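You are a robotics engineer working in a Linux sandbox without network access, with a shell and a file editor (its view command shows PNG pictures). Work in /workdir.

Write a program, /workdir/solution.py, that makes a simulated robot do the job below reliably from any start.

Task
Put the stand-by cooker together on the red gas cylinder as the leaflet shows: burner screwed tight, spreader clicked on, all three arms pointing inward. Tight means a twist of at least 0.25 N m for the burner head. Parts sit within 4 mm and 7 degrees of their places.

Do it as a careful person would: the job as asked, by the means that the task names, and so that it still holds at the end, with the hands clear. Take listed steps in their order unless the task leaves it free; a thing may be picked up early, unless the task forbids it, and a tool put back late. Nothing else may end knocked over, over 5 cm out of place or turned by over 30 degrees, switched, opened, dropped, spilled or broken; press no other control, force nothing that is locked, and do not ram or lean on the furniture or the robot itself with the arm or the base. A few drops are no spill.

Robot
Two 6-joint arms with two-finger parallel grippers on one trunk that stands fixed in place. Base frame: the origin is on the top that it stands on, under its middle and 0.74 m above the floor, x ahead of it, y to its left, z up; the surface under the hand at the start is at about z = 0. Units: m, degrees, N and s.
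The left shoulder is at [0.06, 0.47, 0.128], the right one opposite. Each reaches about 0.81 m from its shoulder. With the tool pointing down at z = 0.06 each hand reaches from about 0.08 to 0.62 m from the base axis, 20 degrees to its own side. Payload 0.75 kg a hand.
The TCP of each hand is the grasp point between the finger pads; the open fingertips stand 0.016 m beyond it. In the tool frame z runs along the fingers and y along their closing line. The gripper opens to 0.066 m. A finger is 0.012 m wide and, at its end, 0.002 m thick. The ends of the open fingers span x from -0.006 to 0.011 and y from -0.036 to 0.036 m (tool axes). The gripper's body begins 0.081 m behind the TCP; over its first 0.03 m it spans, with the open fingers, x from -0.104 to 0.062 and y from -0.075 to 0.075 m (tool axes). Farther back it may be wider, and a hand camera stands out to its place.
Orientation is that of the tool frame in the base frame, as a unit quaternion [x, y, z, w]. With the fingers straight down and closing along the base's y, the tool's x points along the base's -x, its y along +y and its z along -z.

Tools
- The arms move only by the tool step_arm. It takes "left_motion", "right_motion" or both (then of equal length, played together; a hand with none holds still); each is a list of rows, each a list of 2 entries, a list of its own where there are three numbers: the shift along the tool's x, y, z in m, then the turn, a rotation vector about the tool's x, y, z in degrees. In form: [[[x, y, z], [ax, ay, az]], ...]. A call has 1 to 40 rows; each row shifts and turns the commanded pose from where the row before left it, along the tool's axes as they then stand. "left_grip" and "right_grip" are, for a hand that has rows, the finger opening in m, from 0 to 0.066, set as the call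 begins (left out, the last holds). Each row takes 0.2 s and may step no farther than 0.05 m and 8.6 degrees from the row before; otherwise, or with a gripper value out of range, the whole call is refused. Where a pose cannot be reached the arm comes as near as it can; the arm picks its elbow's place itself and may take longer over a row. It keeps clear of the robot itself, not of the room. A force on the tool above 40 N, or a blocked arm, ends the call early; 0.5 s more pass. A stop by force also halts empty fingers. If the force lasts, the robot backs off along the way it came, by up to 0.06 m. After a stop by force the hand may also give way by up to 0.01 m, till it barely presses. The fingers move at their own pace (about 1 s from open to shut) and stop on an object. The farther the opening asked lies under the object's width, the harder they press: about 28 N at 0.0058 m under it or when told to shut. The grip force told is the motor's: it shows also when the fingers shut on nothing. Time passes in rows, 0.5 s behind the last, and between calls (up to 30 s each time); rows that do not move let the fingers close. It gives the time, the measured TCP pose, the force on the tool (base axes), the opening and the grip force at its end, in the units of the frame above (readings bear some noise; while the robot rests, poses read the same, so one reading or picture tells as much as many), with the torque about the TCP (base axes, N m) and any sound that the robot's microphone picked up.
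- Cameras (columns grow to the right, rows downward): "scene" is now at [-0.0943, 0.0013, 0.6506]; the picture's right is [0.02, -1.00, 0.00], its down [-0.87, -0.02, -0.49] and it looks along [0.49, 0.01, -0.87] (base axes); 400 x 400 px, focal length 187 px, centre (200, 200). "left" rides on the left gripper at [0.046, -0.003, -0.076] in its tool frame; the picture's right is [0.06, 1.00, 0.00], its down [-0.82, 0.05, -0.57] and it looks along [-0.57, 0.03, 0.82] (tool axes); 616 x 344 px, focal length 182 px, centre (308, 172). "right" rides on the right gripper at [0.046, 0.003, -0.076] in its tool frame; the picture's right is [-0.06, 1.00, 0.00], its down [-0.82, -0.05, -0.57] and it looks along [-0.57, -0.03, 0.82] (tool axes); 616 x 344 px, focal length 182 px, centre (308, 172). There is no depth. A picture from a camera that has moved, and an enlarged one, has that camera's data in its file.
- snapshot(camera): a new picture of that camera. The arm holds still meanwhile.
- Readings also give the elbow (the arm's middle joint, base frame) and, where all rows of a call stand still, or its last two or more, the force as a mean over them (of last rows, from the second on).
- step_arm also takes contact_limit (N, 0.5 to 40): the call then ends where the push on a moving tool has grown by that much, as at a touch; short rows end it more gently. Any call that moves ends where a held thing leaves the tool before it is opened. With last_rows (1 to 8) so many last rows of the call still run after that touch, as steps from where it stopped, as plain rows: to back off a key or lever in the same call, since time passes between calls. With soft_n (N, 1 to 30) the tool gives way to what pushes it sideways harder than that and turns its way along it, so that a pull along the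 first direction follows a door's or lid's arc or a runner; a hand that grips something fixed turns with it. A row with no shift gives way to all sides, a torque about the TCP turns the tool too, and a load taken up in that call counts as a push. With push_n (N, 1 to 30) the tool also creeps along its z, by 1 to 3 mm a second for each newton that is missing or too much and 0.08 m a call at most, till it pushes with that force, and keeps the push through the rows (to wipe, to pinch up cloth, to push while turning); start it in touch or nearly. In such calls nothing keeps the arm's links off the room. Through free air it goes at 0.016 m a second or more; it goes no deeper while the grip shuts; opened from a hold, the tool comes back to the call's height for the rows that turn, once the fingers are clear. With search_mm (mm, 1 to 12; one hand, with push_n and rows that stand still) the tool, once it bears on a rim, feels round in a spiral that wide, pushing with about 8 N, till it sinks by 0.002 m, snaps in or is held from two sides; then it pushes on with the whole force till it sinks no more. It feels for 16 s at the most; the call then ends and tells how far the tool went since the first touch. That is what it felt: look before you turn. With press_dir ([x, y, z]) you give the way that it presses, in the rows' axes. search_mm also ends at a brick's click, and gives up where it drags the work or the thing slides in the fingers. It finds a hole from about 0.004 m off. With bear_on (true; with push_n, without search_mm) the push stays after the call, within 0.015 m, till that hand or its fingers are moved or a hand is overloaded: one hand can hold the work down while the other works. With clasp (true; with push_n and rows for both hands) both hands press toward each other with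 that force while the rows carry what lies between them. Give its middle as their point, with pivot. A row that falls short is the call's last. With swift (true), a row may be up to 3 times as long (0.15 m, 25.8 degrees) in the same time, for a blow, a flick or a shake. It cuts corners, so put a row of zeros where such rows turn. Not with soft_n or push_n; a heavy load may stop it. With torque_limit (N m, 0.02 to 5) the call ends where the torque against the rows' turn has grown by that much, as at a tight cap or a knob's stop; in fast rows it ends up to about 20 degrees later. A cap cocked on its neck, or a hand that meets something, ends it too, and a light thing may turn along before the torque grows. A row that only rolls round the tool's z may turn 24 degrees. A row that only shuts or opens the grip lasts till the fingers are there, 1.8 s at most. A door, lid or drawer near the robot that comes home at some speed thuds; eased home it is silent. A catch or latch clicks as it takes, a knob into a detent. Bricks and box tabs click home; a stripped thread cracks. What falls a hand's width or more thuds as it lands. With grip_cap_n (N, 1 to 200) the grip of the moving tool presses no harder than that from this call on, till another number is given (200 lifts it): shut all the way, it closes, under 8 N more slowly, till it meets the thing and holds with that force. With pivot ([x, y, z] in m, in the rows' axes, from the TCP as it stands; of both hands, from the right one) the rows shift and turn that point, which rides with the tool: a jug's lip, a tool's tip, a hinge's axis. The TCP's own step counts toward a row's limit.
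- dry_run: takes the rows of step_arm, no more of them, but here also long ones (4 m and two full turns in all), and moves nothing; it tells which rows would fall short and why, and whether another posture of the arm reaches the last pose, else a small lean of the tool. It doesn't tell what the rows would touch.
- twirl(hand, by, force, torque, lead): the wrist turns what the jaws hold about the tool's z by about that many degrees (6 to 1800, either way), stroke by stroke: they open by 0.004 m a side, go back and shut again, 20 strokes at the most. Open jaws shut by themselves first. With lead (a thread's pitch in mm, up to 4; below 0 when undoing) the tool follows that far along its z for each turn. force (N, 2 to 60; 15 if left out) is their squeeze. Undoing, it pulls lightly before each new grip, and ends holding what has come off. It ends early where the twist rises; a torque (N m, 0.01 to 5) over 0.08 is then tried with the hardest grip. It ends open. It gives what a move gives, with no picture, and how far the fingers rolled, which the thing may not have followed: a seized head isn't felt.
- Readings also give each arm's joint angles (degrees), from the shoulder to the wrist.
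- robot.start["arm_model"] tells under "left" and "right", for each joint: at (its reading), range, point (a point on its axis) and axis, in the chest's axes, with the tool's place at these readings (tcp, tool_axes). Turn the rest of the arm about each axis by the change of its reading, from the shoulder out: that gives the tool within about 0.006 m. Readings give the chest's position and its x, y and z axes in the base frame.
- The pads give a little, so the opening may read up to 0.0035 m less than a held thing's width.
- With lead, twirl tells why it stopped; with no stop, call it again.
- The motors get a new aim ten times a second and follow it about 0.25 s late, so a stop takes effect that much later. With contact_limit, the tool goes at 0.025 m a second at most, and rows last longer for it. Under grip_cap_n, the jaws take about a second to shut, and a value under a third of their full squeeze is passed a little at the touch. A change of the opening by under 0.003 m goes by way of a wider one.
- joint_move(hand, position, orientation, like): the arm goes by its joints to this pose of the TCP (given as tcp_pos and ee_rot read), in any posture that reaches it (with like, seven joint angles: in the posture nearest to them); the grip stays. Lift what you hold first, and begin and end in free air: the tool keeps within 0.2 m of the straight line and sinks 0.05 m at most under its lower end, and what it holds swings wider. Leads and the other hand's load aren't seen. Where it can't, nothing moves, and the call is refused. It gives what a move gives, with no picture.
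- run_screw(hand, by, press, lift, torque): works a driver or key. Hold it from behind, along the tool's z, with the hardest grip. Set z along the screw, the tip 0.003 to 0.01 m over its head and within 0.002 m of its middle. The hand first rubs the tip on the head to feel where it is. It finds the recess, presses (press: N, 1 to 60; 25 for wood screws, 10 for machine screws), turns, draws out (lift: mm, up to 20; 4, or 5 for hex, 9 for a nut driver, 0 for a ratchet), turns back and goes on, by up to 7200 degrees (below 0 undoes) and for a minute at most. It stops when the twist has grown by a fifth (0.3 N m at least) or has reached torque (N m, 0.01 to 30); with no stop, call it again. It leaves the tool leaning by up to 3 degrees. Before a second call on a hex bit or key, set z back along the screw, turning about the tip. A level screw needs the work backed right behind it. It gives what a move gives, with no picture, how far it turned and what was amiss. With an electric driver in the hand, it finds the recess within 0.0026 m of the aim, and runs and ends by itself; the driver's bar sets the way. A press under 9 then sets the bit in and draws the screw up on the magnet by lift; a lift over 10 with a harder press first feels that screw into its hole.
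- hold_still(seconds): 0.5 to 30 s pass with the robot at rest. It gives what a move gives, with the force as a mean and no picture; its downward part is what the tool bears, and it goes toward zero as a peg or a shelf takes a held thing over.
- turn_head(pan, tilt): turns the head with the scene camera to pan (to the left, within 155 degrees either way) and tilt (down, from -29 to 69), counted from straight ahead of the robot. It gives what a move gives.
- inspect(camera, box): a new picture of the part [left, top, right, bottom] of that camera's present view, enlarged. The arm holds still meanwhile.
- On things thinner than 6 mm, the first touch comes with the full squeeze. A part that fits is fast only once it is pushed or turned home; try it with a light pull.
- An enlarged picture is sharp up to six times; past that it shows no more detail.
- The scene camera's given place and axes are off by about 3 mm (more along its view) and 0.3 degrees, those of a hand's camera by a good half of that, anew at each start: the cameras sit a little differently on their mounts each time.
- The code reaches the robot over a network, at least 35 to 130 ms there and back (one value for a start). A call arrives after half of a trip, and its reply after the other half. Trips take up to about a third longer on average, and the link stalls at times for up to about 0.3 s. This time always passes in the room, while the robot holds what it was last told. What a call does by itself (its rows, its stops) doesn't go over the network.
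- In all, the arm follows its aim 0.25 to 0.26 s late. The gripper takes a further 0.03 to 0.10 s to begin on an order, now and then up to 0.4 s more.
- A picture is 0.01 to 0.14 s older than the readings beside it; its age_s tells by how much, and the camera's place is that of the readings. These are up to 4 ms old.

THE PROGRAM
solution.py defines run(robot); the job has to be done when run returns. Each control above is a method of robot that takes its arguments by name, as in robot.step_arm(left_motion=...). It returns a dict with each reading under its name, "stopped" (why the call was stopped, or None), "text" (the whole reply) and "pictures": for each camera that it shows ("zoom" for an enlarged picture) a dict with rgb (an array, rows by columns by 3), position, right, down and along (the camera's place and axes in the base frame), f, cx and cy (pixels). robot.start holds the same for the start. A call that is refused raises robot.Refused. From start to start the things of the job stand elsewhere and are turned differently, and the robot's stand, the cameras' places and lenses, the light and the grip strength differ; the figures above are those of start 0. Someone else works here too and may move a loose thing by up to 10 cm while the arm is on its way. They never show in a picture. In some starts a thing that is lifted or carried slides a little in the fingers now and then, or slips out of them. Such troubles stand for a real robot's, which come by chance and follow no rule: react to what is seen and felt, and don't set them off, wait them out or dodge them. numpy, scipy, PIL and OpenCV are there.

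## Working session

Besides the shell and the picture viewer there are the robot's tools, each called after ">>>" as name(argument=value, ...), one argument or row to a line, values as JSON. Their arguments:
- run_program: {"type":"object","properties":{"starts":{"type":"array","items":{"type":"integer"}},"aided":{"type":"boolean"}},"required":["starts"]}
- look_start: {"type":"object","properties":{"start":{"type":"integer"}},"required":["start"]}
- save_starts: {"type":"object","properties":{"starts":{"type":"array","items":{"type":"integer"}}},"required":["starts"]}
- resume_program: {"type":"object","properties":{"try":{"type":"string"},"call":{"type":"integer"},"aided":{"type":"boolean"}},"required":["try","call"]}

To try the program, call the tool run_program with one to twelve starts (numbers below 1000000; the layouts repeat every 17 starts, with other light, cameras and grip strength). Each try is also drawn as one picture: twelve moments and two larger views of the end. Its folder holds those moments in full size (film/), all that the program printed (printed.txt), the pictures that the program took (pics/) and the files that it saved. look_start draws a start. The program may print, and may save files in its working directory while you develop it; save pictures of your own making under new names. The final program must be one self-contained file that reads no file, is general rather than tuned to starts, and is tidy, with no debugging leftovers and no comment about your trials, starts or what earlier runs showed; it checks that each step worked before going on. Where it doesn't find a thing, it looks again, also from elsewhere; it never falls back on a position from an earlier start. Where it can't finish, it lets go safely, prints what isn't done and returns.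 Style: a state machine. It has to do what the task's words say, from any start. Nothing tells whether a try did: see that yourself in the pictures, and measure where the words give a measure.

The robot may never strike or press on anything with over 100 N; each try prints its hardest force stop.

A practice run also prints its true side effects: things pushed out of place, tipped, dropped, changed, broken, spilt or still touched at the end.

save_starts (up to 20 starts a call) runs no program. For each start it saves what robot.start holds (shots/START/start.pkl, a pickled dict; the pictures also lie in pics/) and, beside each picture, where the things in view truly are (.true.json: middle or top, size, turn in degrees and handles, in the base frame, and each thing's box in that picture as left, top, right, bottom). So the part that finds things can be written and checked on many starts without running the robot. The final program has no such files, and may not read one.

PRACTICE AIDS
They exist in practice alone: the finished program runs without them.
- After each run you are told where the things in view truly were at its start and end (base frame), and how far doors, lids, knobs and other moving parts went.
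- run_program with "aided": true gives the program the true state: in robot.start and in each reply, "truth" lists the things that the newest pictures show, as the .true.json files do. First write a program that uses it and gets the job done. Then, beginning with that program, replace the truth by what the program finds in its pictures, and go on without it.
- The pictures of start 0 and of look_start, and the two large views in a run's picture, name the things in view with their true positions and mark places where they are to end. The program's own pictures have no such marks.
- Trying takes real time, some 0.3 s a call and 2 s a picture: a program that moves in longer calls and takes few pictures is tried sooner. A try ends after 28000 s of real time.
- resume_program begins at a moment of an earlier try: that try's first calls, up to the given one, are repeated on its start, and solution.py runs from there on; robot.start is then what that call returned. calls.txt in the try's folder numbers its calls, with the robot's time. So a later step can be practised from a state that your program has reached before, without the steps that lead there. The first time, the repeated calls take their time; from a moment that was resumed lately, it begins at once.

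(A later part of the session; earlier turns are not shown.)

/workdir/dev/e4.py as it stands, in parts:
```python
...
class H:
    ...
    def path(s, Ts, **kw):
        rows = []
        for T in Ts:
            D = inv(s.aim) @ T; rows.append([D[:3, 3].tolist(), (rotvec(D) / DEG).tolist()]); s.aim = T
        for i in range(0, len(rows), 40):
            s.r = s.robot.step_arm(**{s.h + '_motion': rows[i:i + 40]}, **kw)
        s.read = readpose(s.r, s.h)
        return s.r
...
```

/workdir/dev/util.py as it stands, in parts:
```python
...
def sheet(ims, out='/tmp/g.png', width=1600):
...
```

```bash
cd /workdir; cat dev/p8_scene.py dev/x0.py dev/util.py dev/all.py
```

```text
# ---------------------------------------------------------------------------- the things of the job

def spun(T, step, span=360):
    return [turn('z', a) @ T for a in range(0, span, step)]


def around(reach, step, rise=0.0):
    """Shifts across the table, and up and down by a rise."""
    return grid((reach, step), (reach, step), (rise, rise or 1))


class Thing(Body):
    """Something to be found.  rests are the poses in which it may stand or lie at the origin,
    sway is how far (degrees) it may be turned from them, and sure is the likeness that proves it."""

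    name, make, rests, sway, sure, step = '', None, [np.eye(4)], (0.3, 0.3, 3), 0.5, 0.005

    def __init__(self, T=np.eye(4), parent=None):
        super().__init__(type(self).make(), T, parent=parent)
        self.known = False

    @property
    def resting(self):
        """The pose to be expected, without the lean and height that a hand's errors lend it."""
        top = apply(self.T, [0, 0, 0.14])
        return shift(*top[:2]) @ turn('z', heading(self.T[:3, 0]))


class Leaflet(Thing):
    name, make, sway, step = 'leaflet', make_leaflet, (0.2, 1, 2), 0.01
    rests = [turn('z', a) for a in range(-15, 16, 3)]


class Cylinder(Thing):
    name, make, rests, sure = 'cylinder', make_cylinder, spun(np.eye(4), 5, 120), 0.52


class Holder(Thing):
    name, make, rests, sure = 'arm holder', make_holder, spun(np.eye(4), 6), 0.58


class Part(Thing):
    """Something to be mounted.  grasps are (cost, tool pose) pairs; widths is the range of the grip's reading.

    entry, release and seat are the heights of its foot over the cylinder's bottom where it meets
    what takes it, where it is let go and where it ends."""

    spins, stand_off, lift, step = spun(np.eye(4), 10), 0.05, 0.06, 0.004
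    grasps, opening, widths, parting, entry, release, seat = [], 0.066, (0, 0), 0.066, 0, 0, 0

    @property
    def resting(self):
        return self.world


class Shield(Part):
    name, make, sway, sure = 'wind shield', make_shield, (1, 1, 0), 0.48
    grasps = [((lean / 20) ** 2, shift(-0.055, 0, 0.028) @ downward(90, lean) @ shift(z=-0.008)) for lean in range(-30, 31, 10)]
    opening, widths, parting = 0.026, (0.0008, 0.006), 0.018
    entry, release, seat = 0.178, 0.160, 0.158


class Head(Part):
    name, make, sway, sure = 'burner head', make_head, (5, 5, 0), 0.47
    rests = [shift(z=0.002)] + spun(shift(z=0.026) @ turn('y', 73) @ shift(z=-0.039), 12)
    grasps = [((lean / 30) ** 2, shift(z=0.047) @ downward(0, lean) @ shift(z=-0.005)) for lean in range(-60, 61, 10)]
    widths = (0.046, 0.054)
    entry, release, seat = 0.178, 0.166, 0.160


class Spreader(Part):
    name, make, rests, sway, sure, step = 'flame spreader', make_spreader, [shift(z=0.004)], (8, 8, 0), 0.55, 0.003
    grasps = [((lean / 20) ** 2, shift(z=0.009) @ downward(0, lean) @ shift(z=-0.0095)) for lean in range(-30, 31, 10)]
    opening, widths, parting = 0.062, (0.037, 0.046), 0.056
    entry, release, seat = 0.2235, 0.2165, 0.2165


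class Arm(Part):
    name, make, sway, sure = 'pot support arm', make_arm, (1.5, 1.5, 3), 0.6
    rests = [T for side in (-90, 90) for T in spun(shift(z=0.004) @ turn('x', side) @ shift(z=-0.07), 8)]
    spins, stand_off = [np.eye(4)], 0.078
    grasps = [((height - 0.06) / 0.012 + cost + (lean / 45) ** 2, shift(z=height) @ downward(yaw, lean))
              for height in (0.06, 0.066, 0.072)
              for cost, yaw, leans in ((0, 0, (0, 10, 20, 30, 40)), (1, -90, (35, 42, 50, 57)), (1, 90, (35, 42, 50, 57)))
              for lean in leans]
    opening, widths, parting = 0.028, (0.005, 0.0115), 0.018
    entry, release, seat = 0.158, 0.135, 0.128


SOCKETS = [turn('z', 120 * k) @ shift(0.075) @ turn('z', 180) for k in range(3)]


class Lost(Setback):
    """A thing is not where it was."""

    def __init__(self, thing):
        super().__init__(f'the {thing.name} is not where it was')
        self.thing = thing


class Scene:
    """Where the things are, and the looks that tell."""

    TILES = [np.array(list(itertools.product((0.03, 0.62), ys, (0, 0.05)))) for ys in ((0.04, 0.5), (-0.33, 0.14))]

    def __init__(self):
        self.stand = Body(make_stand(), np.eye(4))
        self.leaflet, self.cylinder, self.holder = Leaflet(), Cylinder(), Holder()
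        self.shield, self.head, self.spreader = Shield(), Head(), Spreader()
        self.arms = [Arm(shift(0, y, 0.015) @ turn('y', 1), self.holder) for y in (-0.055, 0, 0.055)]
        self.things = [self.leaflet, self.cylinder, self.holder, self.shield, self.head, self.spreader, *self.arms]

    def family(self, thing):
        """A thing and what sits on it."""
        return [other for other in self.things if thing in other.chain]

    def others(self, thing=None):
        """The known things that are neither this one, nor on it, nor in a hand."""
        return [other for other in self.things if thing not in other.chain and getattr(other.chain[-1], 'known', False)]

    def room(self, without=None, floor=Room.FLOOR):
        return Room([self.stand, *self.others(without)], floor)

    def whole(self, thing):
        """The shape of a thing together with what sits on it."""
        shape = Shape(thing.shape.hue)
        for member in self.family(thing):
            shape.add(member.shape, inv(thing.world) @ member.world)
        return shape

    def spot(self, thing, camera, views):
        """Seeks a thing all over the table in some views, and proves it in an enlarged one."""
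        shape, others, doubt = self.whole(thing), [camera.body, *self.others(thing)], ((4, 4, 0), thing.sway)
        places = grid((0.34, thing.step), (0.45, thing.step), (0, 1)) + [0.35, 0.08, 0]
        if thing is self.leaflet:
            views, places = [camera.whole], places[np.abs(places[:, 1] - 0.05) < 0.3]
        probes = np.c_[places + 0.015 * UP, np.zeros(len(places))][:, None]
        places = places[self.room(thing, floor=-1).clearance(probes) > 0.012]
        guesses = [guess for view in views for guess in sweep(view, shape, thing.rests, places, thing.step, doubt, others)]
        tried = []
        for likeness, guess in sorted(guesses, key=lambda guess: -guess[0]):
            middle = apply(guess.T, shape.middle)
            if likeness < 0.55 * thing.sure or len(tried) == 3 or any(np.linalg.norm(middle - t) < 0.02 for t in tried):
                continue
            tried.append(middle)
            if thing is not self.leaflet:
                view = camera.view(margin(apply(guess.T, shape.corners), 0.015))
                rests = [pose((middle - apply(T, shape.middle)) * [1, 1, 0]) @ T for T in thing.rests]
                likeness, guess = best(sweep(view, shape, rests, around(0.02, 0.002), 0.0025, doubt, others))
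            if likeness > thing.sure:
                if thing is self.cylinder and hasattr(thing, 'seen'):
                    off = heading(guess.T[:3, 0]) - heading(thing.T[:3, 0])
                    guess.T = guess.T @ turn('z', wrap(off, 120) - off)
                thing.expect(guess.T)
                thing.known = True
                return True
        return False

    def sight(self, hand, thing, reach=0.018):
        """Finds a thing again with a hand's camera, near where it was; gives the view."""
        shape, others = self.whole(thing), [hand.body, *self.in_hand(hand), *self.others(thing)]
        view = hand.view(margin(apply(thing.world, shape.corners), reach))
        likeness, guess = best(sweep(view, shape, [thing.resting], around(reach, 0.002, 0.004), 0.002, (3, thing.sway), others, 3))
        if likeness < 0.8 * thing.sure:
            raise Lost(thing)
        thing.place(guess.T)
        return view

    def in_hand(self, hand):
        return [thing for thing in self.things if thing.parent is hand.body]

    def refine(self, views, doubts, spreads=(1.5, 1, 0.5, 0.3)):
        """Fits things, with what sits on them, to views from one place; gives each one's match."""
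        members = list(dict.fromkeys(member for thing in doubts for member in self.family(thing)))
        others = [views[0].carrier, *members, *self.others()]
        for thing, doubt in doubts.items():
            thing.expect(thing.T, doubt)
        fit([(view, member) for view in views for member in members], others, spreads, trust=0.15)
        for thing in doubts:
            thing.expect(thing.T)
        return [max(view.match(thing, others) for view in views) for thing in doubts]

    def seek(self, view, part, poses, shifts, doubt):
        """Fits a part that may have shifted from its known pose; gives its match."""
        others = [view.carrier, *self.others(part)]
        stayed = Body(part.shape, part.world, doubt)
        fit([(view, stayed)], others, (1.5, 1, 0.5, 0.3), trust=0.15)
        guesses = [guess for _, guess in sweep(view, part.shape, poses, shifts, 0.001, doubt, others, 3)]
        found = max([stayed, *guesses], key=lambda body: view.match(body, others) + 0.06 * (body is stayed))
        part.place(found.T)
        return view.match(found, others)


def margin(points, width):
    """Points that take in some others with a margin."""
    return np.vstack([points[::5] + width * way for way in (*np.eye(3), *-np.eye(3))])


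def best(results):
    return results[0] if results else (0.0, None)


import pickle, sys
np.set_printoptions(precision=2, suppress=True, linewidth=160)
LOG = None
def log(*a):
    global LOG
    if LOG is None: LOG = open('log.txt', 'w')
    print(*a, file=LOG, flush=True)
def v6(T): return np.r_[T[:3, 3] / MM, rotvec(T) / DEG]
def truths(r, name): return [t for t in r['truth'] if t['name'] == name]
def brief(h):
    r = h.reply
    t = r['text']; extra = [l for l in t.split('\n') if not any(l.startswith(k) for k in ('t:', 'left_', 'right_', 'chest', 'head pan', 'left joints', 'right joints'))]
    return f"t={r['t']} p={h.pose[:3,3]/MM} F={h.value('ft_force')} M={h.value('moment')} w={h.value('width')} g={h.value('gripper_force')} {r['stopped'] or ''} {extra}"
NV = [0]
def show(view, bodies, name=''):
    im = cv2.resize(view.rgb, None, fx=1.5, fy=1.5, interpolation=cv2.INTER_CUBIC)
    for i, b in enumerate(bodies):
        rows = view.outline(b, [*bodies, view.carrier])
        for p in view.marks(b.world, rows)[0]:
            q = p * 1.5 - 0.5
            if np.abs(q).max() < 1e4: cv2.circle(im, (int(q[0] * 16), int(q[1] * 16)), 14, [(0, 255, 0), (0, 255, 255), (255, 0, 255), (255, 255, 0)][i % 4], -1, cv2.LINE_AA, 4)
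    NV[0] += 1
    cv2.imwrite(f'v{NV[0]:03d}_{name}.jpg', im[..., ::-1], [cv2.IMWRITE_JPEG_QUALITY, 88])
def corners(body): return apply(body.world, body.shape.triangles.reshape(-1, 3))
def calibrate(h, cyl):
    c = cyl.T[:3, 3] + [0, 0, 0.14]
    az = heading(c - h.linkage.shoulder)
    fixes, pics = [], [h.picture]
    views = []
    for roll, lean, back, z in ((0, 25, 0.07, 0.28), (70, 10, 0.06, 0.27), (-70, 10, 0.06, 0.27), (0, 55, 0.12, 0.22)):
        T = pose([c[0] - back * np.cos(az * DEG), c[1] - back * np.sin(az * DEG), z]) @ downward(az, lean) @ turn('z', roll)
        h.follow([h.joints_for(T)]); h.rest(4)
        views.append(h.view()); pics.append(h.picture)
    h.find_mount(pics); log('mount', v6(h.mount @ inv(h.read_mount)))
    for v in views:
        v.mount = h.mount; v.carrier.expect(h.pose_at(v.joints), (10, 4))
        s = orient(v, cyl, [v.carrier]); fixes.append((v.joints, v.carrier.T)); m = h.learn(fixes, c)
        log('calib', round(s, 2), round(m, 2), h.trim)
DATA = []
def local(h, bodies, focus, spreads=(4, 2, 1, 0.5, 0.3), name='', whole=True, others=(), trust=0.15):
    h.rest(4)
    views = ([h.view()] if whole else []) + [h.view(f) for f in focus]
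    for b in bodies:
        if getattr(b, 'held', False): b.parent = views[-1].carrier
    fit([(v, b) for v in views for b in bodies], [views[0].carrier, *others], spreads, trust)
    for b in bodies: log('  fit', name, v6(b.T), 'moved', v6(inv(b.prior) @ b.T), [np.round(v.match(b, [*bodies, v.carrier]), 2).tolist() for v in views])
    for v in views: show(v, bodies, name)
    DATA.append((h.name, name, h.value('width'), [(dict(rgb=cv2.imencode('.png', v.rgb)[1], f=v.f, cx=v.centre[0], cy=v.centre[1]), v.joints, v.carrier.T, v.mount) for v in views], [(getattr(b, 'kind', ''), getattr(b, 'held', False), b.world) for b in bodies]))
    pickle.dump(DATA, open('data.pkl', 'wb'))
    return [views[-1].match(b, [*bodies, views[-1].carrier])[0] for b in bodies]
def descend(h, T, n, point=(0, 0, 0), **kw):
    A = h.pose; d = apply(A, point)[2] - apply(T, point)[2]
    for k in range(n):
        G = shift(z=d * (1 - (k + 1) / n)) @ T
        q0 = h.joints; st = h.step(G, **kw); log('   step', (apply(h.pose, point) - apply(G, point)) / MM, h.value('ft_force'), 'want', h.joints_for(G) - q0, 'got', h.joints - q0, 'lag', h.linkage.inverse(h.aim) - h.joints, (st or '')[:60])
        if st: return st
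def truth_now(robot, name, cams=('scene', 'left', 'right')):
    for c in cams:
        t = truths(robot.snapshot(camera=c), name)
        if t: return t
    return truths(robot.start, name)
def pick(h, kind, shape, where, grasp, opening, doubt, lift, back=0.06):
    for attempt in range(3):
        b = Body(shape, where(), doubt); b.kind = kind
        G = b.T @ grasp
        if attempt == 0: h.follow([h.joints_for(pose([*G[:2, 3], 0.25]) @ downward(heading(G[:3, 3] - h.linkage.shoulder), 15))], grip=opening)
        h.follow([h.joints_for(G @ shift(z=-back))], grip=opening)
        if local(h, [b], [corners(b)], name=kind)[0] < 0.3: continue
        G = b.T @ grasp
        h.line(G @ shift(z=-0.025)); b.expect(b.T, doubt)
        if local(h, [b], [corners(b)], name=kind + '_near', whole=False, spreads=(2, 1, .5, .3))[0] < 0.3: continue
        G = b.T @ grasp
        [h.step(G @ shift(z=-d)) for d in (0.016, 0.008, 0)]; b.expect(b.T, doubt)
        if local(h, [b], [corners(b)], name=kind + '_at', whole=False, spreads=(2, 1, .5, .3))[0] < 0.3: continue
        h.grip(0); log('shut', brief(h))
        b.expect(inv(h.pose) @ b.T, (2, 1.5)); b.held = True; b.parent = Body(None, h.pose)
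        local(h, [b], [corners(b)], name=kind + '_gripped', whole=False, spreads=(2, 1, .5, .3))
        h.line(shift(z=lift) @ h.pose_at(h.linkage.inverse(h.aim)), 0.012); b.parent = Body(None, h.pose); b.expect(b.T, (2, 1.5))
        local(h, [b], [corners(b)], name=kind + '_lifted', whole=False, spreads=(2, 1, .5, .3)); log(brief(h))
        return b
    raise Setback('pick')
import json, numpy as np, cv2, glob, pickle
from PIL import Image
np.set_printoptions(precision=4, suppress=True, linewidth=170)
def load(path):
    path = path[:-4] if path.endswith('.png') else path
    d = json.load(open(path + '.json'))
    p = {k: (np.array(v, float) if isinstance(v, list) else v) for k, v in d.items()}
    p['rgb'] = np.array(Image.open(path + '.png').convert('RGB'))
    return p
def grid(path, box, k, out='/tmp/g.png', step=10):
    im = np.array(Image.open(path).convert('RGB'))
    x0, y0, x1, y1 = box
    c = cv2.resize(im[y0:y1, x0:x1], None, fx=k, fy=k, interpolation=cv2.INTER_CUBIC)
    c = np.clip((c / 255.) ** 0.75 * 255, 0, 255).astype(np.uint8)
    for x in range(x0 - x0 % step + step, x1, step):
        cv2.line(c, ((x - x0) * k, 0), ((x - x0) * k, 6), (0, 255, 255), 1)
        if x % (2 * step) == 0: cv2.putText(c, str(x), ((x - x0) * k - 10, 18), 0, 0.35, (0, 255, 255))
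    for y in range(y0 - y0 % step + step, y1, step):
        cv2.line(c, (0, (y - y0) * k), (6, (y - y0) * k), (0, 255, 255), 1)
        if y % (2 * step) == 0: cv2.putText(c, str(y), (8, (y - y0) * k + 4), 0, 0.35, (0, 255, 255))
    if out: Image.fromarray(c).save(out)
    return c
def draw(view, bodies, others=(), k=2, crop=True, pad=25, size=None):
    im = view.rgb
    pts = []
    for i, b in enumerate(bodies):
        rows = view.outline(b, list(others) + list(bodies))
        pts.append(view.marks(b.world, rows)[0])
    allp = np.vstack(pts); allp = allp[view.holds(allp, 0)]
    x0, y0, x1, y1 = 0, 0, im.shape[1], im.shape[0]
    if crop and len(allp):
        x0, y0 = np.maximum(allp.min(0) - pad, 0).astype(int); x1, y1 = np.minimum(allp.max(0) + pad, view.size).astype(int)
    if size: k = min(size[0] / (x1 - x0), size[1] / (y1 - y0))
    c = cv2.resize(im[y0:y1, x0:x1], (int((x1 - x0) * k), int((y1 - y0) * k)), interpolation=cv2.INTER_CUBIC)
    c = np.clip((c / 255.) ** 0.8 * 255, 0, 255).astype(np.uint8)
    for i, P in enumerate(pts):
        for p in P:
            q = (p - [x0, y0]) * k - 0.5
            if np.abs(q).max() < 1e4: cv2.circle(c, (int(q[0] * 16), int(q[1] * 16)), 14, [(0, 255, 0), (0, 255, 255), (255, 0, 255), (255, 255, 0)][i % 4], -1, cv2.LINE_AA, 4)
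    return c
def sheet(ims, out='/tmp/g.png', width=1600):
    rows = [[]]
    for im in ims:
        if rows[-1] and sum(i.shape[1] + 4 for i in rows[-1]) + im.shape[1] > width: rows.append([])
        rows[-1].append(im)
    H = sum(max(i.shape[0] for i in r) + 4 for r in rows); Wd = max(sum(i.shape[1] + 4 for i in r) for r in rows)
    W = np.zeros((H, Wd, 3), np.uint8); y = 0
    for r in rows:
        x = 0
        for im in r: W[y:y + im.shape[0], x:x + im.shape[1]] = im; x += im.shape[1] + 4
        y += max(i.shape[0] for i in r) + 4
    Image.fromarray(W).save(out)
def label(im, s):
    im = np.ascontiguousarray(im)
    cv2.putText(im, s, (3, 13), 0, 0.42, (0, 0, 0), 3); cv2.putText(im, s, (3, 13), 0, 0.42, (255, 255, 0), 1); return im
import sys; sys.path.insert(0,'/workdir/dev')
from util import *
from util import grid as gridpic
import glob as _g
for _f in sorted(_g.glob('/workdir/dev/p[0-9]*_*.py')): exec(compile(open(_f).read(),_f,'exec'))
def readpose(r, h):
    T = np.eye(4); T[:3, :3] = Rotation.from_quat(r[h + '_ee_rot']).as_matrix(); T[:3, 3] = r[h + '_tcp_pos']; return T
def start(n): return pickle.load(open(f'/workdir/shots/{n}/start.pkl','rb'))
def tune(make,D,keys,S,sweeps=4,delta=0.5,others=lambda v:(),spreads=(1,.5)):
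    for it in range(sweeps):
        for v,b,w in S: b.shape=make(D,b)
        for v,b,w in S: fit([(v,b)],others(v),spreads=spreads)
        def sc(D):
            t=0;n=0
            for v,b,w in S:
                b.shape=make(D,b); rows=v.outline(b,others(v)); px,nr,dp=v.marks(b.world,rows)
                o,c=v.edges_near(px,nr,rows[:,6:9],4.)
                wt=rows[:,9]*v.holds(px)
                t+=w*((c*np.exp(-.5*(o/np.hypot(.8,.3*MM*v.f/dp)[:,None])**2)).max(1)@wt)/wt.sum(); n+=w
            return t/n
        s0=sc(D)
        for k in keys:
            d=delta
            a,c=sc({**D,k:D[k]-d}),sc({**D,k:D[k]+d})
            den=a+c-2*s0
            x=np.clip((a-c)/(2*den),-2,2) if den<0 else 2*np.sign(c-a)
            s1=sc({**D,k:D[k]+x*d})
            if s1>s0: D[k]+=x*d; s0=s1
        print(round(s0,4),{k:round(float(D[k]),2) for k in keys},flush=True)
    for v,b,w in S: b.shape=make(D,b)
```

```bash
cd /workdir; ls runs shots/0 shots/0/pics start0/pics; cat shots/15/pics/000_scene.true.json | head -c 3500; echo; cat dev/t_reach.py | head -60; cat dev/x4.py
```

```text
runs:
003_start0
004_start1
004_start12
004_start2
004_start3
004_start5
005_start0
006_start0
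006_start14
006_start7
007_start0
008_start0
009_start15
010_start15
011_start15
012_start15
013_start15
013_start32
014_start15
015_start15
016_start7
017_start170
017_start171
017_start172
017_start173
017_start174
017_start175
017_start176
017_start177
017_start178
018_start179
018_start180
018_start181
018_start182
018_start183
018_start184
018_start185
018_start186

shots/0:
pics
start.pkl

shots/0/pics:
000_left.json
000_left.png
000_left.true.json
000_right.json
000_right.png
000_right.true.json
000_scene.json
000_scene.png
000_scene.true.json

start0/pics:
000_left.json
000_left.png
000_right.json
000_right.png
000_scene.json
000_scene.png
{"time_s": 0.0, "things": [{"name": "small gas cylinder", "centre": [0.227, 0.068, 0.089], "size": [0.177, 0.177, 0.178], "yaw": -91.0, "tilt": 0, "foot_top_z": [0.0, 0.178], "box": [182, 150, 239, 216]}, {"name": "wind shield", "centre": [0.102, 0.261, 0.017], "size": [0.112, 0.112, 0.033], "yaw": -86.0, "tilt": 0, "foot_top_z": [0.0, 0.033], "box": [126, 195, 161, 228]}, {"name": "pot support arm", "centre": [0.122, -0.119, 0.073], "size": [0.047, 0.008, 0.115], "yaw": -89.0, "tilt": 1, "foot_top_z": [0.015, 0.131], "box": [259, 221, 277, 237]}, {"name": "pot support arm", "centre": [0.177, -0.118, 0.073], "size": [0.047, 0.008, 0.115], "yaw": -89.0, "tilt": 1, "foot_top_z": [0.015, 0.131], "box": [262, 204, 279, 220]}, {"name": "pot support arm", "centre": [0.232, -0.117, 0.073], "size": [0.047, 0.008, 0.115], "yaw": -89.0, "tilt": 1, "foot_top_z": [0.015, 0.131], "box": [264, 187, 281, 204]}, {"name": "burner head", "centre": [0.375, 0.171, 0.032], "size": [0.052, 0.051, 0.063], "yaw": 52.0, "tilt": 0, "foot_top_z": [0.0, 0.063], "box": [186, 143, 200, 160]}, {"name": "flame spreader", "centre": [0.277, 0.246, 0.014], "size":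 [0.044, 0.043, 0.012], "yaw": 105.0, "tilt": 0, "foot_top_z": [0.008, 0.02], "box": [161, 166, 173, 177]}, {"name": "burner board", "centre": [0.344, 0.231, 0.011], "size": [0.08, 0.14, 0.022], "yaw": -87.0, "tilt": 0, "foot_top_z": [0.0, 0.022], "box": [164, 145, 188, 177]}, {"name": "arm holder", "centre": [0.177, -0.122, 0.026], "size": [0.09, 0.17, 0.052], "yaw": -89.0, "tilt": 0, "foot_top_z": [0.0, 0.052], "box": [243, 196, 277, 250]}, {"name": "stand-by cooker leaflet", "centre": [0.537, 0.095, 0.133], "size": [0.42, 0.193, 0.265], "yaw": -90.0, "tilt": 0, "foot_top_z": [0.0, 0.265], "box": [167, 48, 287, 161]}, {"name": "fresh quail egg", "centre": [0.2, -0.255, 0.023], "size": [0.034, 0.027, 0.027], "yaw": 139.0, "tilt": 90, "foot_top_z": [0.006, 0.04], "box": [299, 220, 309, 229]}, {"name": "fresh quail egg", "centre": [0.15, -0.255, 0.023], "size": [0.034, 0.027, 0.027], "yaw": 127.0, "tilt": 90, "foot_top_z": [0.006, 0.04], "box": [299, 235, 308, 243]}, {"name": "fresh quail egg", "centre": [0.2, -0.305, 0.023], "size": [0.034, 0.027, 0.027], "yaw": -177.0, "tilt": 90, "foot_top_z": [0.006, 0.04], "box": [315, 224, 325, 233]}, {"name": "upper egg tier", "centre": [0.345, -0.295, 0.01], "size": [0.156, 0.154, 0.02], "yaw": -90.0, "tilt": 0, "foot_top_z": [0.0, 0.02], "box": [292, 174, 337, 213]}, {"name": "fresh quail egg", "centre": [0.15, -0.305, 0.023], "size": [0.034, 0.027, 0.027], "yaw": 49.0, "tilt": 90, "foot_top_z": [0.006, 0.04], "box": [315, 239, 325, 248]}, {"name": "pulp egg holder", "centre": [0.175, -0.305, 0.007], "size": [0.15, 0.1, 0.014], "yaw": -90.0, "tilt": 0, "foot_top_z": [0.0, 0.014], "box": [292, 218, 341, 259]}]}
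from all import *
def truth(n):
    T={}
    for f in _g.glob(f'/workdir/shots/{n}/pics/*.true.json'):
        for t in json.load(open(f))['things']:
            T.setdefault(t['name'],{})[tuple(np.round(t['centre'][:2],2))]=t
    return {k:list(v.values()) for k,v in T.items()}
import glob as _g
def ok(q): return (q[...,2]>25)&(q[...,4]<123)&(q[...,4]>15)&(abs(q[...,5])<171)&(abs(q[...,3])<110)
if __name__=='__main__':
  for n in range(17):
    s=start(n); T=truth(n); K={h:Linkage(s['arm_model'][h],s['chest position']) for h in('left','right')}
    c=T['small gas cylinder'][0]; C=shift(*c['centre'][:2])@turn('z',c['yaw']+90)
    ho=T['arm holder'][0]; H=shift(*ho['centre'][:2],0.015)@turn('z',ho['yaw']+180)@shift(-0.014)
    out=[]
    for k in range(3):
        S=C@turn('z',120*k)@shift(0.075,0,0.16)@turn('z',180); o=[]
        for h in K:
            for name,yaw,leans in(('F',0,range(0,46,5)),('B',180,range(10,61,5)),('E',-90,range(35,61,5)),('W',90,range(35,61,5))):
                best=None
                for l in leans:
                    G=shift(z=0.068)@downward(yaw,l)
                    q=K[h].inverse(S@G); qp=K[h].inverse(np.array([H@shift(0,d)@G for d in(-.055,0,.055)]))
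                    if ok(q) and (best is None or best[1]<55 and q[2]>best[1]): best=(l,q[2],ok(qp).sum())
                if best and (h=='right' or name=='F'): o.append(f'{h[0]}{name}{best[0]}:{best[1]:.0f}{"*"*best[2]}')
        out.append(' '.join(o).ljust(52))
    print(f'{n:2d}','|'.join(out))
def run(robot):
    L, R = Hand(robot, 'left'), Hand(robot, 'right')
    R.follow([R.PARK]); L.follow([L.PARK]); robot.turn_head(pan=8, tilt=55)
    S = robot.snapshot(camera='scene')
    def tr(name): return truths(S, name) or truths(robot.start, name)
    t = tr('small gas cylinder')[0]; cyl = Body(make_cylinder(), shift(*t['centre'][:2]) @ turn('z', t['yaw'] + 90))
    t = tr('arm holder')[0]; ho = Body(make_holder(), shift(*t['centre'][:2]) @ turn('z', t['yaw'] + 180) @ shift(-0.014))
    arms = [Body(make_arm(), shift(0, 0.055 * k, 0.015), parent=ho) for k in (-1, 0, 1)]
    def rp(name, shape): t = tr(name)[0]; return Body(shape, shift(*t['centre'][:2], t['foot_top_z'][0]))
    hd, sp, sh = rp('burner head', make_head()), rp('flame spreader', make_spreader()), rp('wind shield', make_shield())
    t = tr('stand-by cooker leaflet')[0]; lf = Body(make_leaflet(), shift(*t['centre'][:2]) @ turn('z', t['yaw'] + 90) @ shift(-0.0965))
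    pole = Body(Shape().block(0, 700, r=45), np.eye(4))
    room = Room([cyl, ho, *arms, hd, sp, sh, lf, pole]); balls = hand_balls(0.066)
    out = []
    for h, jobs in ((R, [('cyl', cyl, (0, 0, 0.14), 0.19, 9), ('holder', ho, (0.015, 0, 0.085), 0.17, 12)]), (L, [('cyl', cyl, (0, 0, 0.14), 0.19, 8), ('head', hd, (0, 0, 0.035), 0.14, 6), ('spreader', sp, (0, 0, 0.006), 0.14, 4)])):
        clear = lambda q: room.clearance(h.balls_at(q, balls))
        for name, body, p, dist, count in jobs:
            P = apply(body.T, p)
            opts = [(y, l) for y in range(0, 360, 15) for l in (0, 20, 35, 50, 65)]
            Ts = np.array([looking(P, dist, *o) for o in opts]); Q = h.joints_for(Ts)
            good = np.nonzero(np.isfinite(strain(Q)) & (clear(Q) > 0.015) & (Q[:, 2] > 30))[0]
            dirs = np.array([unit(apply(T, [0.046, 0, -0.076]) - P) for T in Ts])
            chosen = [good[np.argmin(strain(Q[good]))]]
            while len(chosen) < min(count, len(good)):
                chosen.append(good[np.argmax([min(np.linalg.norm(dirs[i] - dirs[j]) for j in chosen) for i in good])])
            while chosen:
                i = min(chosen, key=lambda i: np.abs(Q[i] - h.joints).sum()); chosen.remove(i)
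                try: route = find_route(h.joints, Q[i], clear)
                except Setback: log('no route', opts[i]); continue
                h.follow(route); h.rest(4); log(name, opts[i], len(route))
                for v in (h.view(), h.view(apply(body.T, body.shape.corners if name != 'holder' else [[0.05, 0.06, 0.135], [0.05, -0.06, 0.135], [-0.01, 0.06, 0.135], [-0.01, -0.06, 0.135], [0, 0.06, 0.04], [0, -0.06, 0.04]]) if name != 'cyl' else apply(body.T, [[0.085 * np.cos(a), 0.085 * np.sin(a), z] for a in (0, 2.1, 4.2) for z in (0.13, 0.17)]))):
                    out.append((h.name, name, dict(rgb=cv2.imencode('.png', v.rgb)[1], f=v.f, cx=v.centre[0], cy=v.centre[1]), v.joints, h.read_mount, body.T))
        h.follow(find_route(h.joints, h.PARK, clear))
    pickle.dump((out, S['truth'], robot.start['arm_model']), open('data.pkl', 'wb'))
```

>>> look_start(
  start=15,
)

```text
t: 0.0
left_tcp_pos: [0.3165, 0.1568, 0.273]
left_ee_rot: [0.002, 1.0, 0.006, -0.004]
left_ft_force: [-0.2, -0.7, 0.0]
left_moment: [0.02, -0.02, 0.01]
left_width: 0.0662
left_gripper_force: 0.0
left_joint angles: [50.7, 10.7, 0.0, 67.6, 0.0, 102.6, 50.4]
left_elbow: [0.1318, 0.3845, 0.4117]
right_tcp_pos: [0.2804, -0.0703, 0.2727]
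right_ee_rot: [-0.002, 1.0, -0.006, -0.003]
right_ft_force: [0.5, -0.3, -0.3]
right_moment: [-0.05, 0.04, 0.03]
right_width: 0.0659
right_gripper_force: 0.0
right_joint angles: [61.1, 23.5, 0.0, 48.4, 0.1, 108.9, 60.8]
right_elbow: [0.1403, -0.3188, 0.3809]
chest position: [0.0, 0.0001, 0.1279]
chest axes: [[1.0, 0.0004, 0.0], [-0.0004, 1.0, 0.0], [0.0, 0.0, 1.0]]
head pan, tilt: [15.7, 63.8]
pictures: runs/019_start15/pics/000_scene.png, runs/019_start15/pics/000_right.png, runs/019_start15/pics/000_left.png
```

```bash
cd /workdir; python3 -c "
import sys; sys.path.insert(0,'dev')
from util import *
ims=[cv2.resize(np.array(Image.open('runs/019_start15/pics/000_scene.png').convert('RGB')),None,fx=2,fy=2,interpolation=cv2.INTER_CUBIC)]
a=[np.array(Image.open(f'runs/019_start15/pics/000_{c}.png').convert('RGB')) for c in ('left','right')]
ims.append(np.vstack(a))
sheet(ims,'/tmp/g.png')
"; cat dev/t_det4.py; cat dev/x5.py
```

```text
from t_det import *
S['burner head']=(make_head(),[shift(z=.002)]+yaws(shift(z=.026)@turn('y',78)@shift(z=-.04),12),0.004,((4,4,4),(5,5,0)))
S['small gas cylinder']=(make_cylinder(),yaws(np.eye(4),4,120),0,flat)
S['arm holder']=(rack,yaws(np.eye(4),5),0,flat)
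for n in map(int,sys.argv[1:]):
    d=data(n); o=[]; known=[]
    for name in ('small gas cylinder','arm holder','wind shield','burner head','flame spreader'):
        if name not in d: continue
        t0=time.time()
        t=[t for t in d['truth'] if t['name']==name][0]; shape,poses,step,doubt=S[name]; v=sv(d[name])
        R=sweep(v,shape,poses,np.c_[grid((.024,.002),(.024,.002)),np.zeros(625)]+[*t['centre'][:2],0],0.0025,doubt,known,count=6); m,b=R[0]; known.append(b)
        e={'small gas cylinder':wrap(heading(b.T[:3,0])-t['yaw']-90,120),'arm holder':wrap(heading(b.T[:3,0])-t['yaw']-180)}.get(name,angle(b.T[:3,2],UP)-t['tilt'])
        o.append(f'{name[:5]} {m:.2f}/{R[1][0]:.2f} e{e:.1f} z{b.T[2,3]*1000:.0f} {time.time()-t0:.0f}s')
    print(n,' | '.join(o),flush=True)
def run(robot):
    L, R = Hand(robot, 'left'), Hand(robot, 'right')
    R.follow([R.PARK]); L.follow([L.PARK]); robot.turn_head(pan=8, tilt=55)
    S = robot.snapshot(camera='scene'); p = S['pictures']['scene']
    whole = View(p, Body(None, np.eye(4)), camera_pose(p)); out = {'whole': p, 'truth': S['truth'], 'start_truth': robot.start['truth']}
    def zoom(points): return robot.inspect(camera='scene', box=zoom_box(whole.project(np.array(points)), whole.size))['pictures']['zoom']
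    out['tiles'] = [zoom(list(itertools.product((0.03, 0.62), ys, (0, 0.05)))) for ys in ((-0.33, 0.14), (0.04, 0.5))]
    for name, r, h in (('small gas cylinder', .1, .18), ('arm holder', .09, .13), ('burner head', .04, .06), ('flame spreader', .03, .02), ('wind shield', .06, .03)):
        for t in truths(S, name)[:1]:
            out[name] = zoom(np.array(list(itertools.product((-r, r), (-r, r), (0, h)))) + [*t['centre'][:2], 0])
    pickle.dump(out, open('data.pkl', 'wb'))
```

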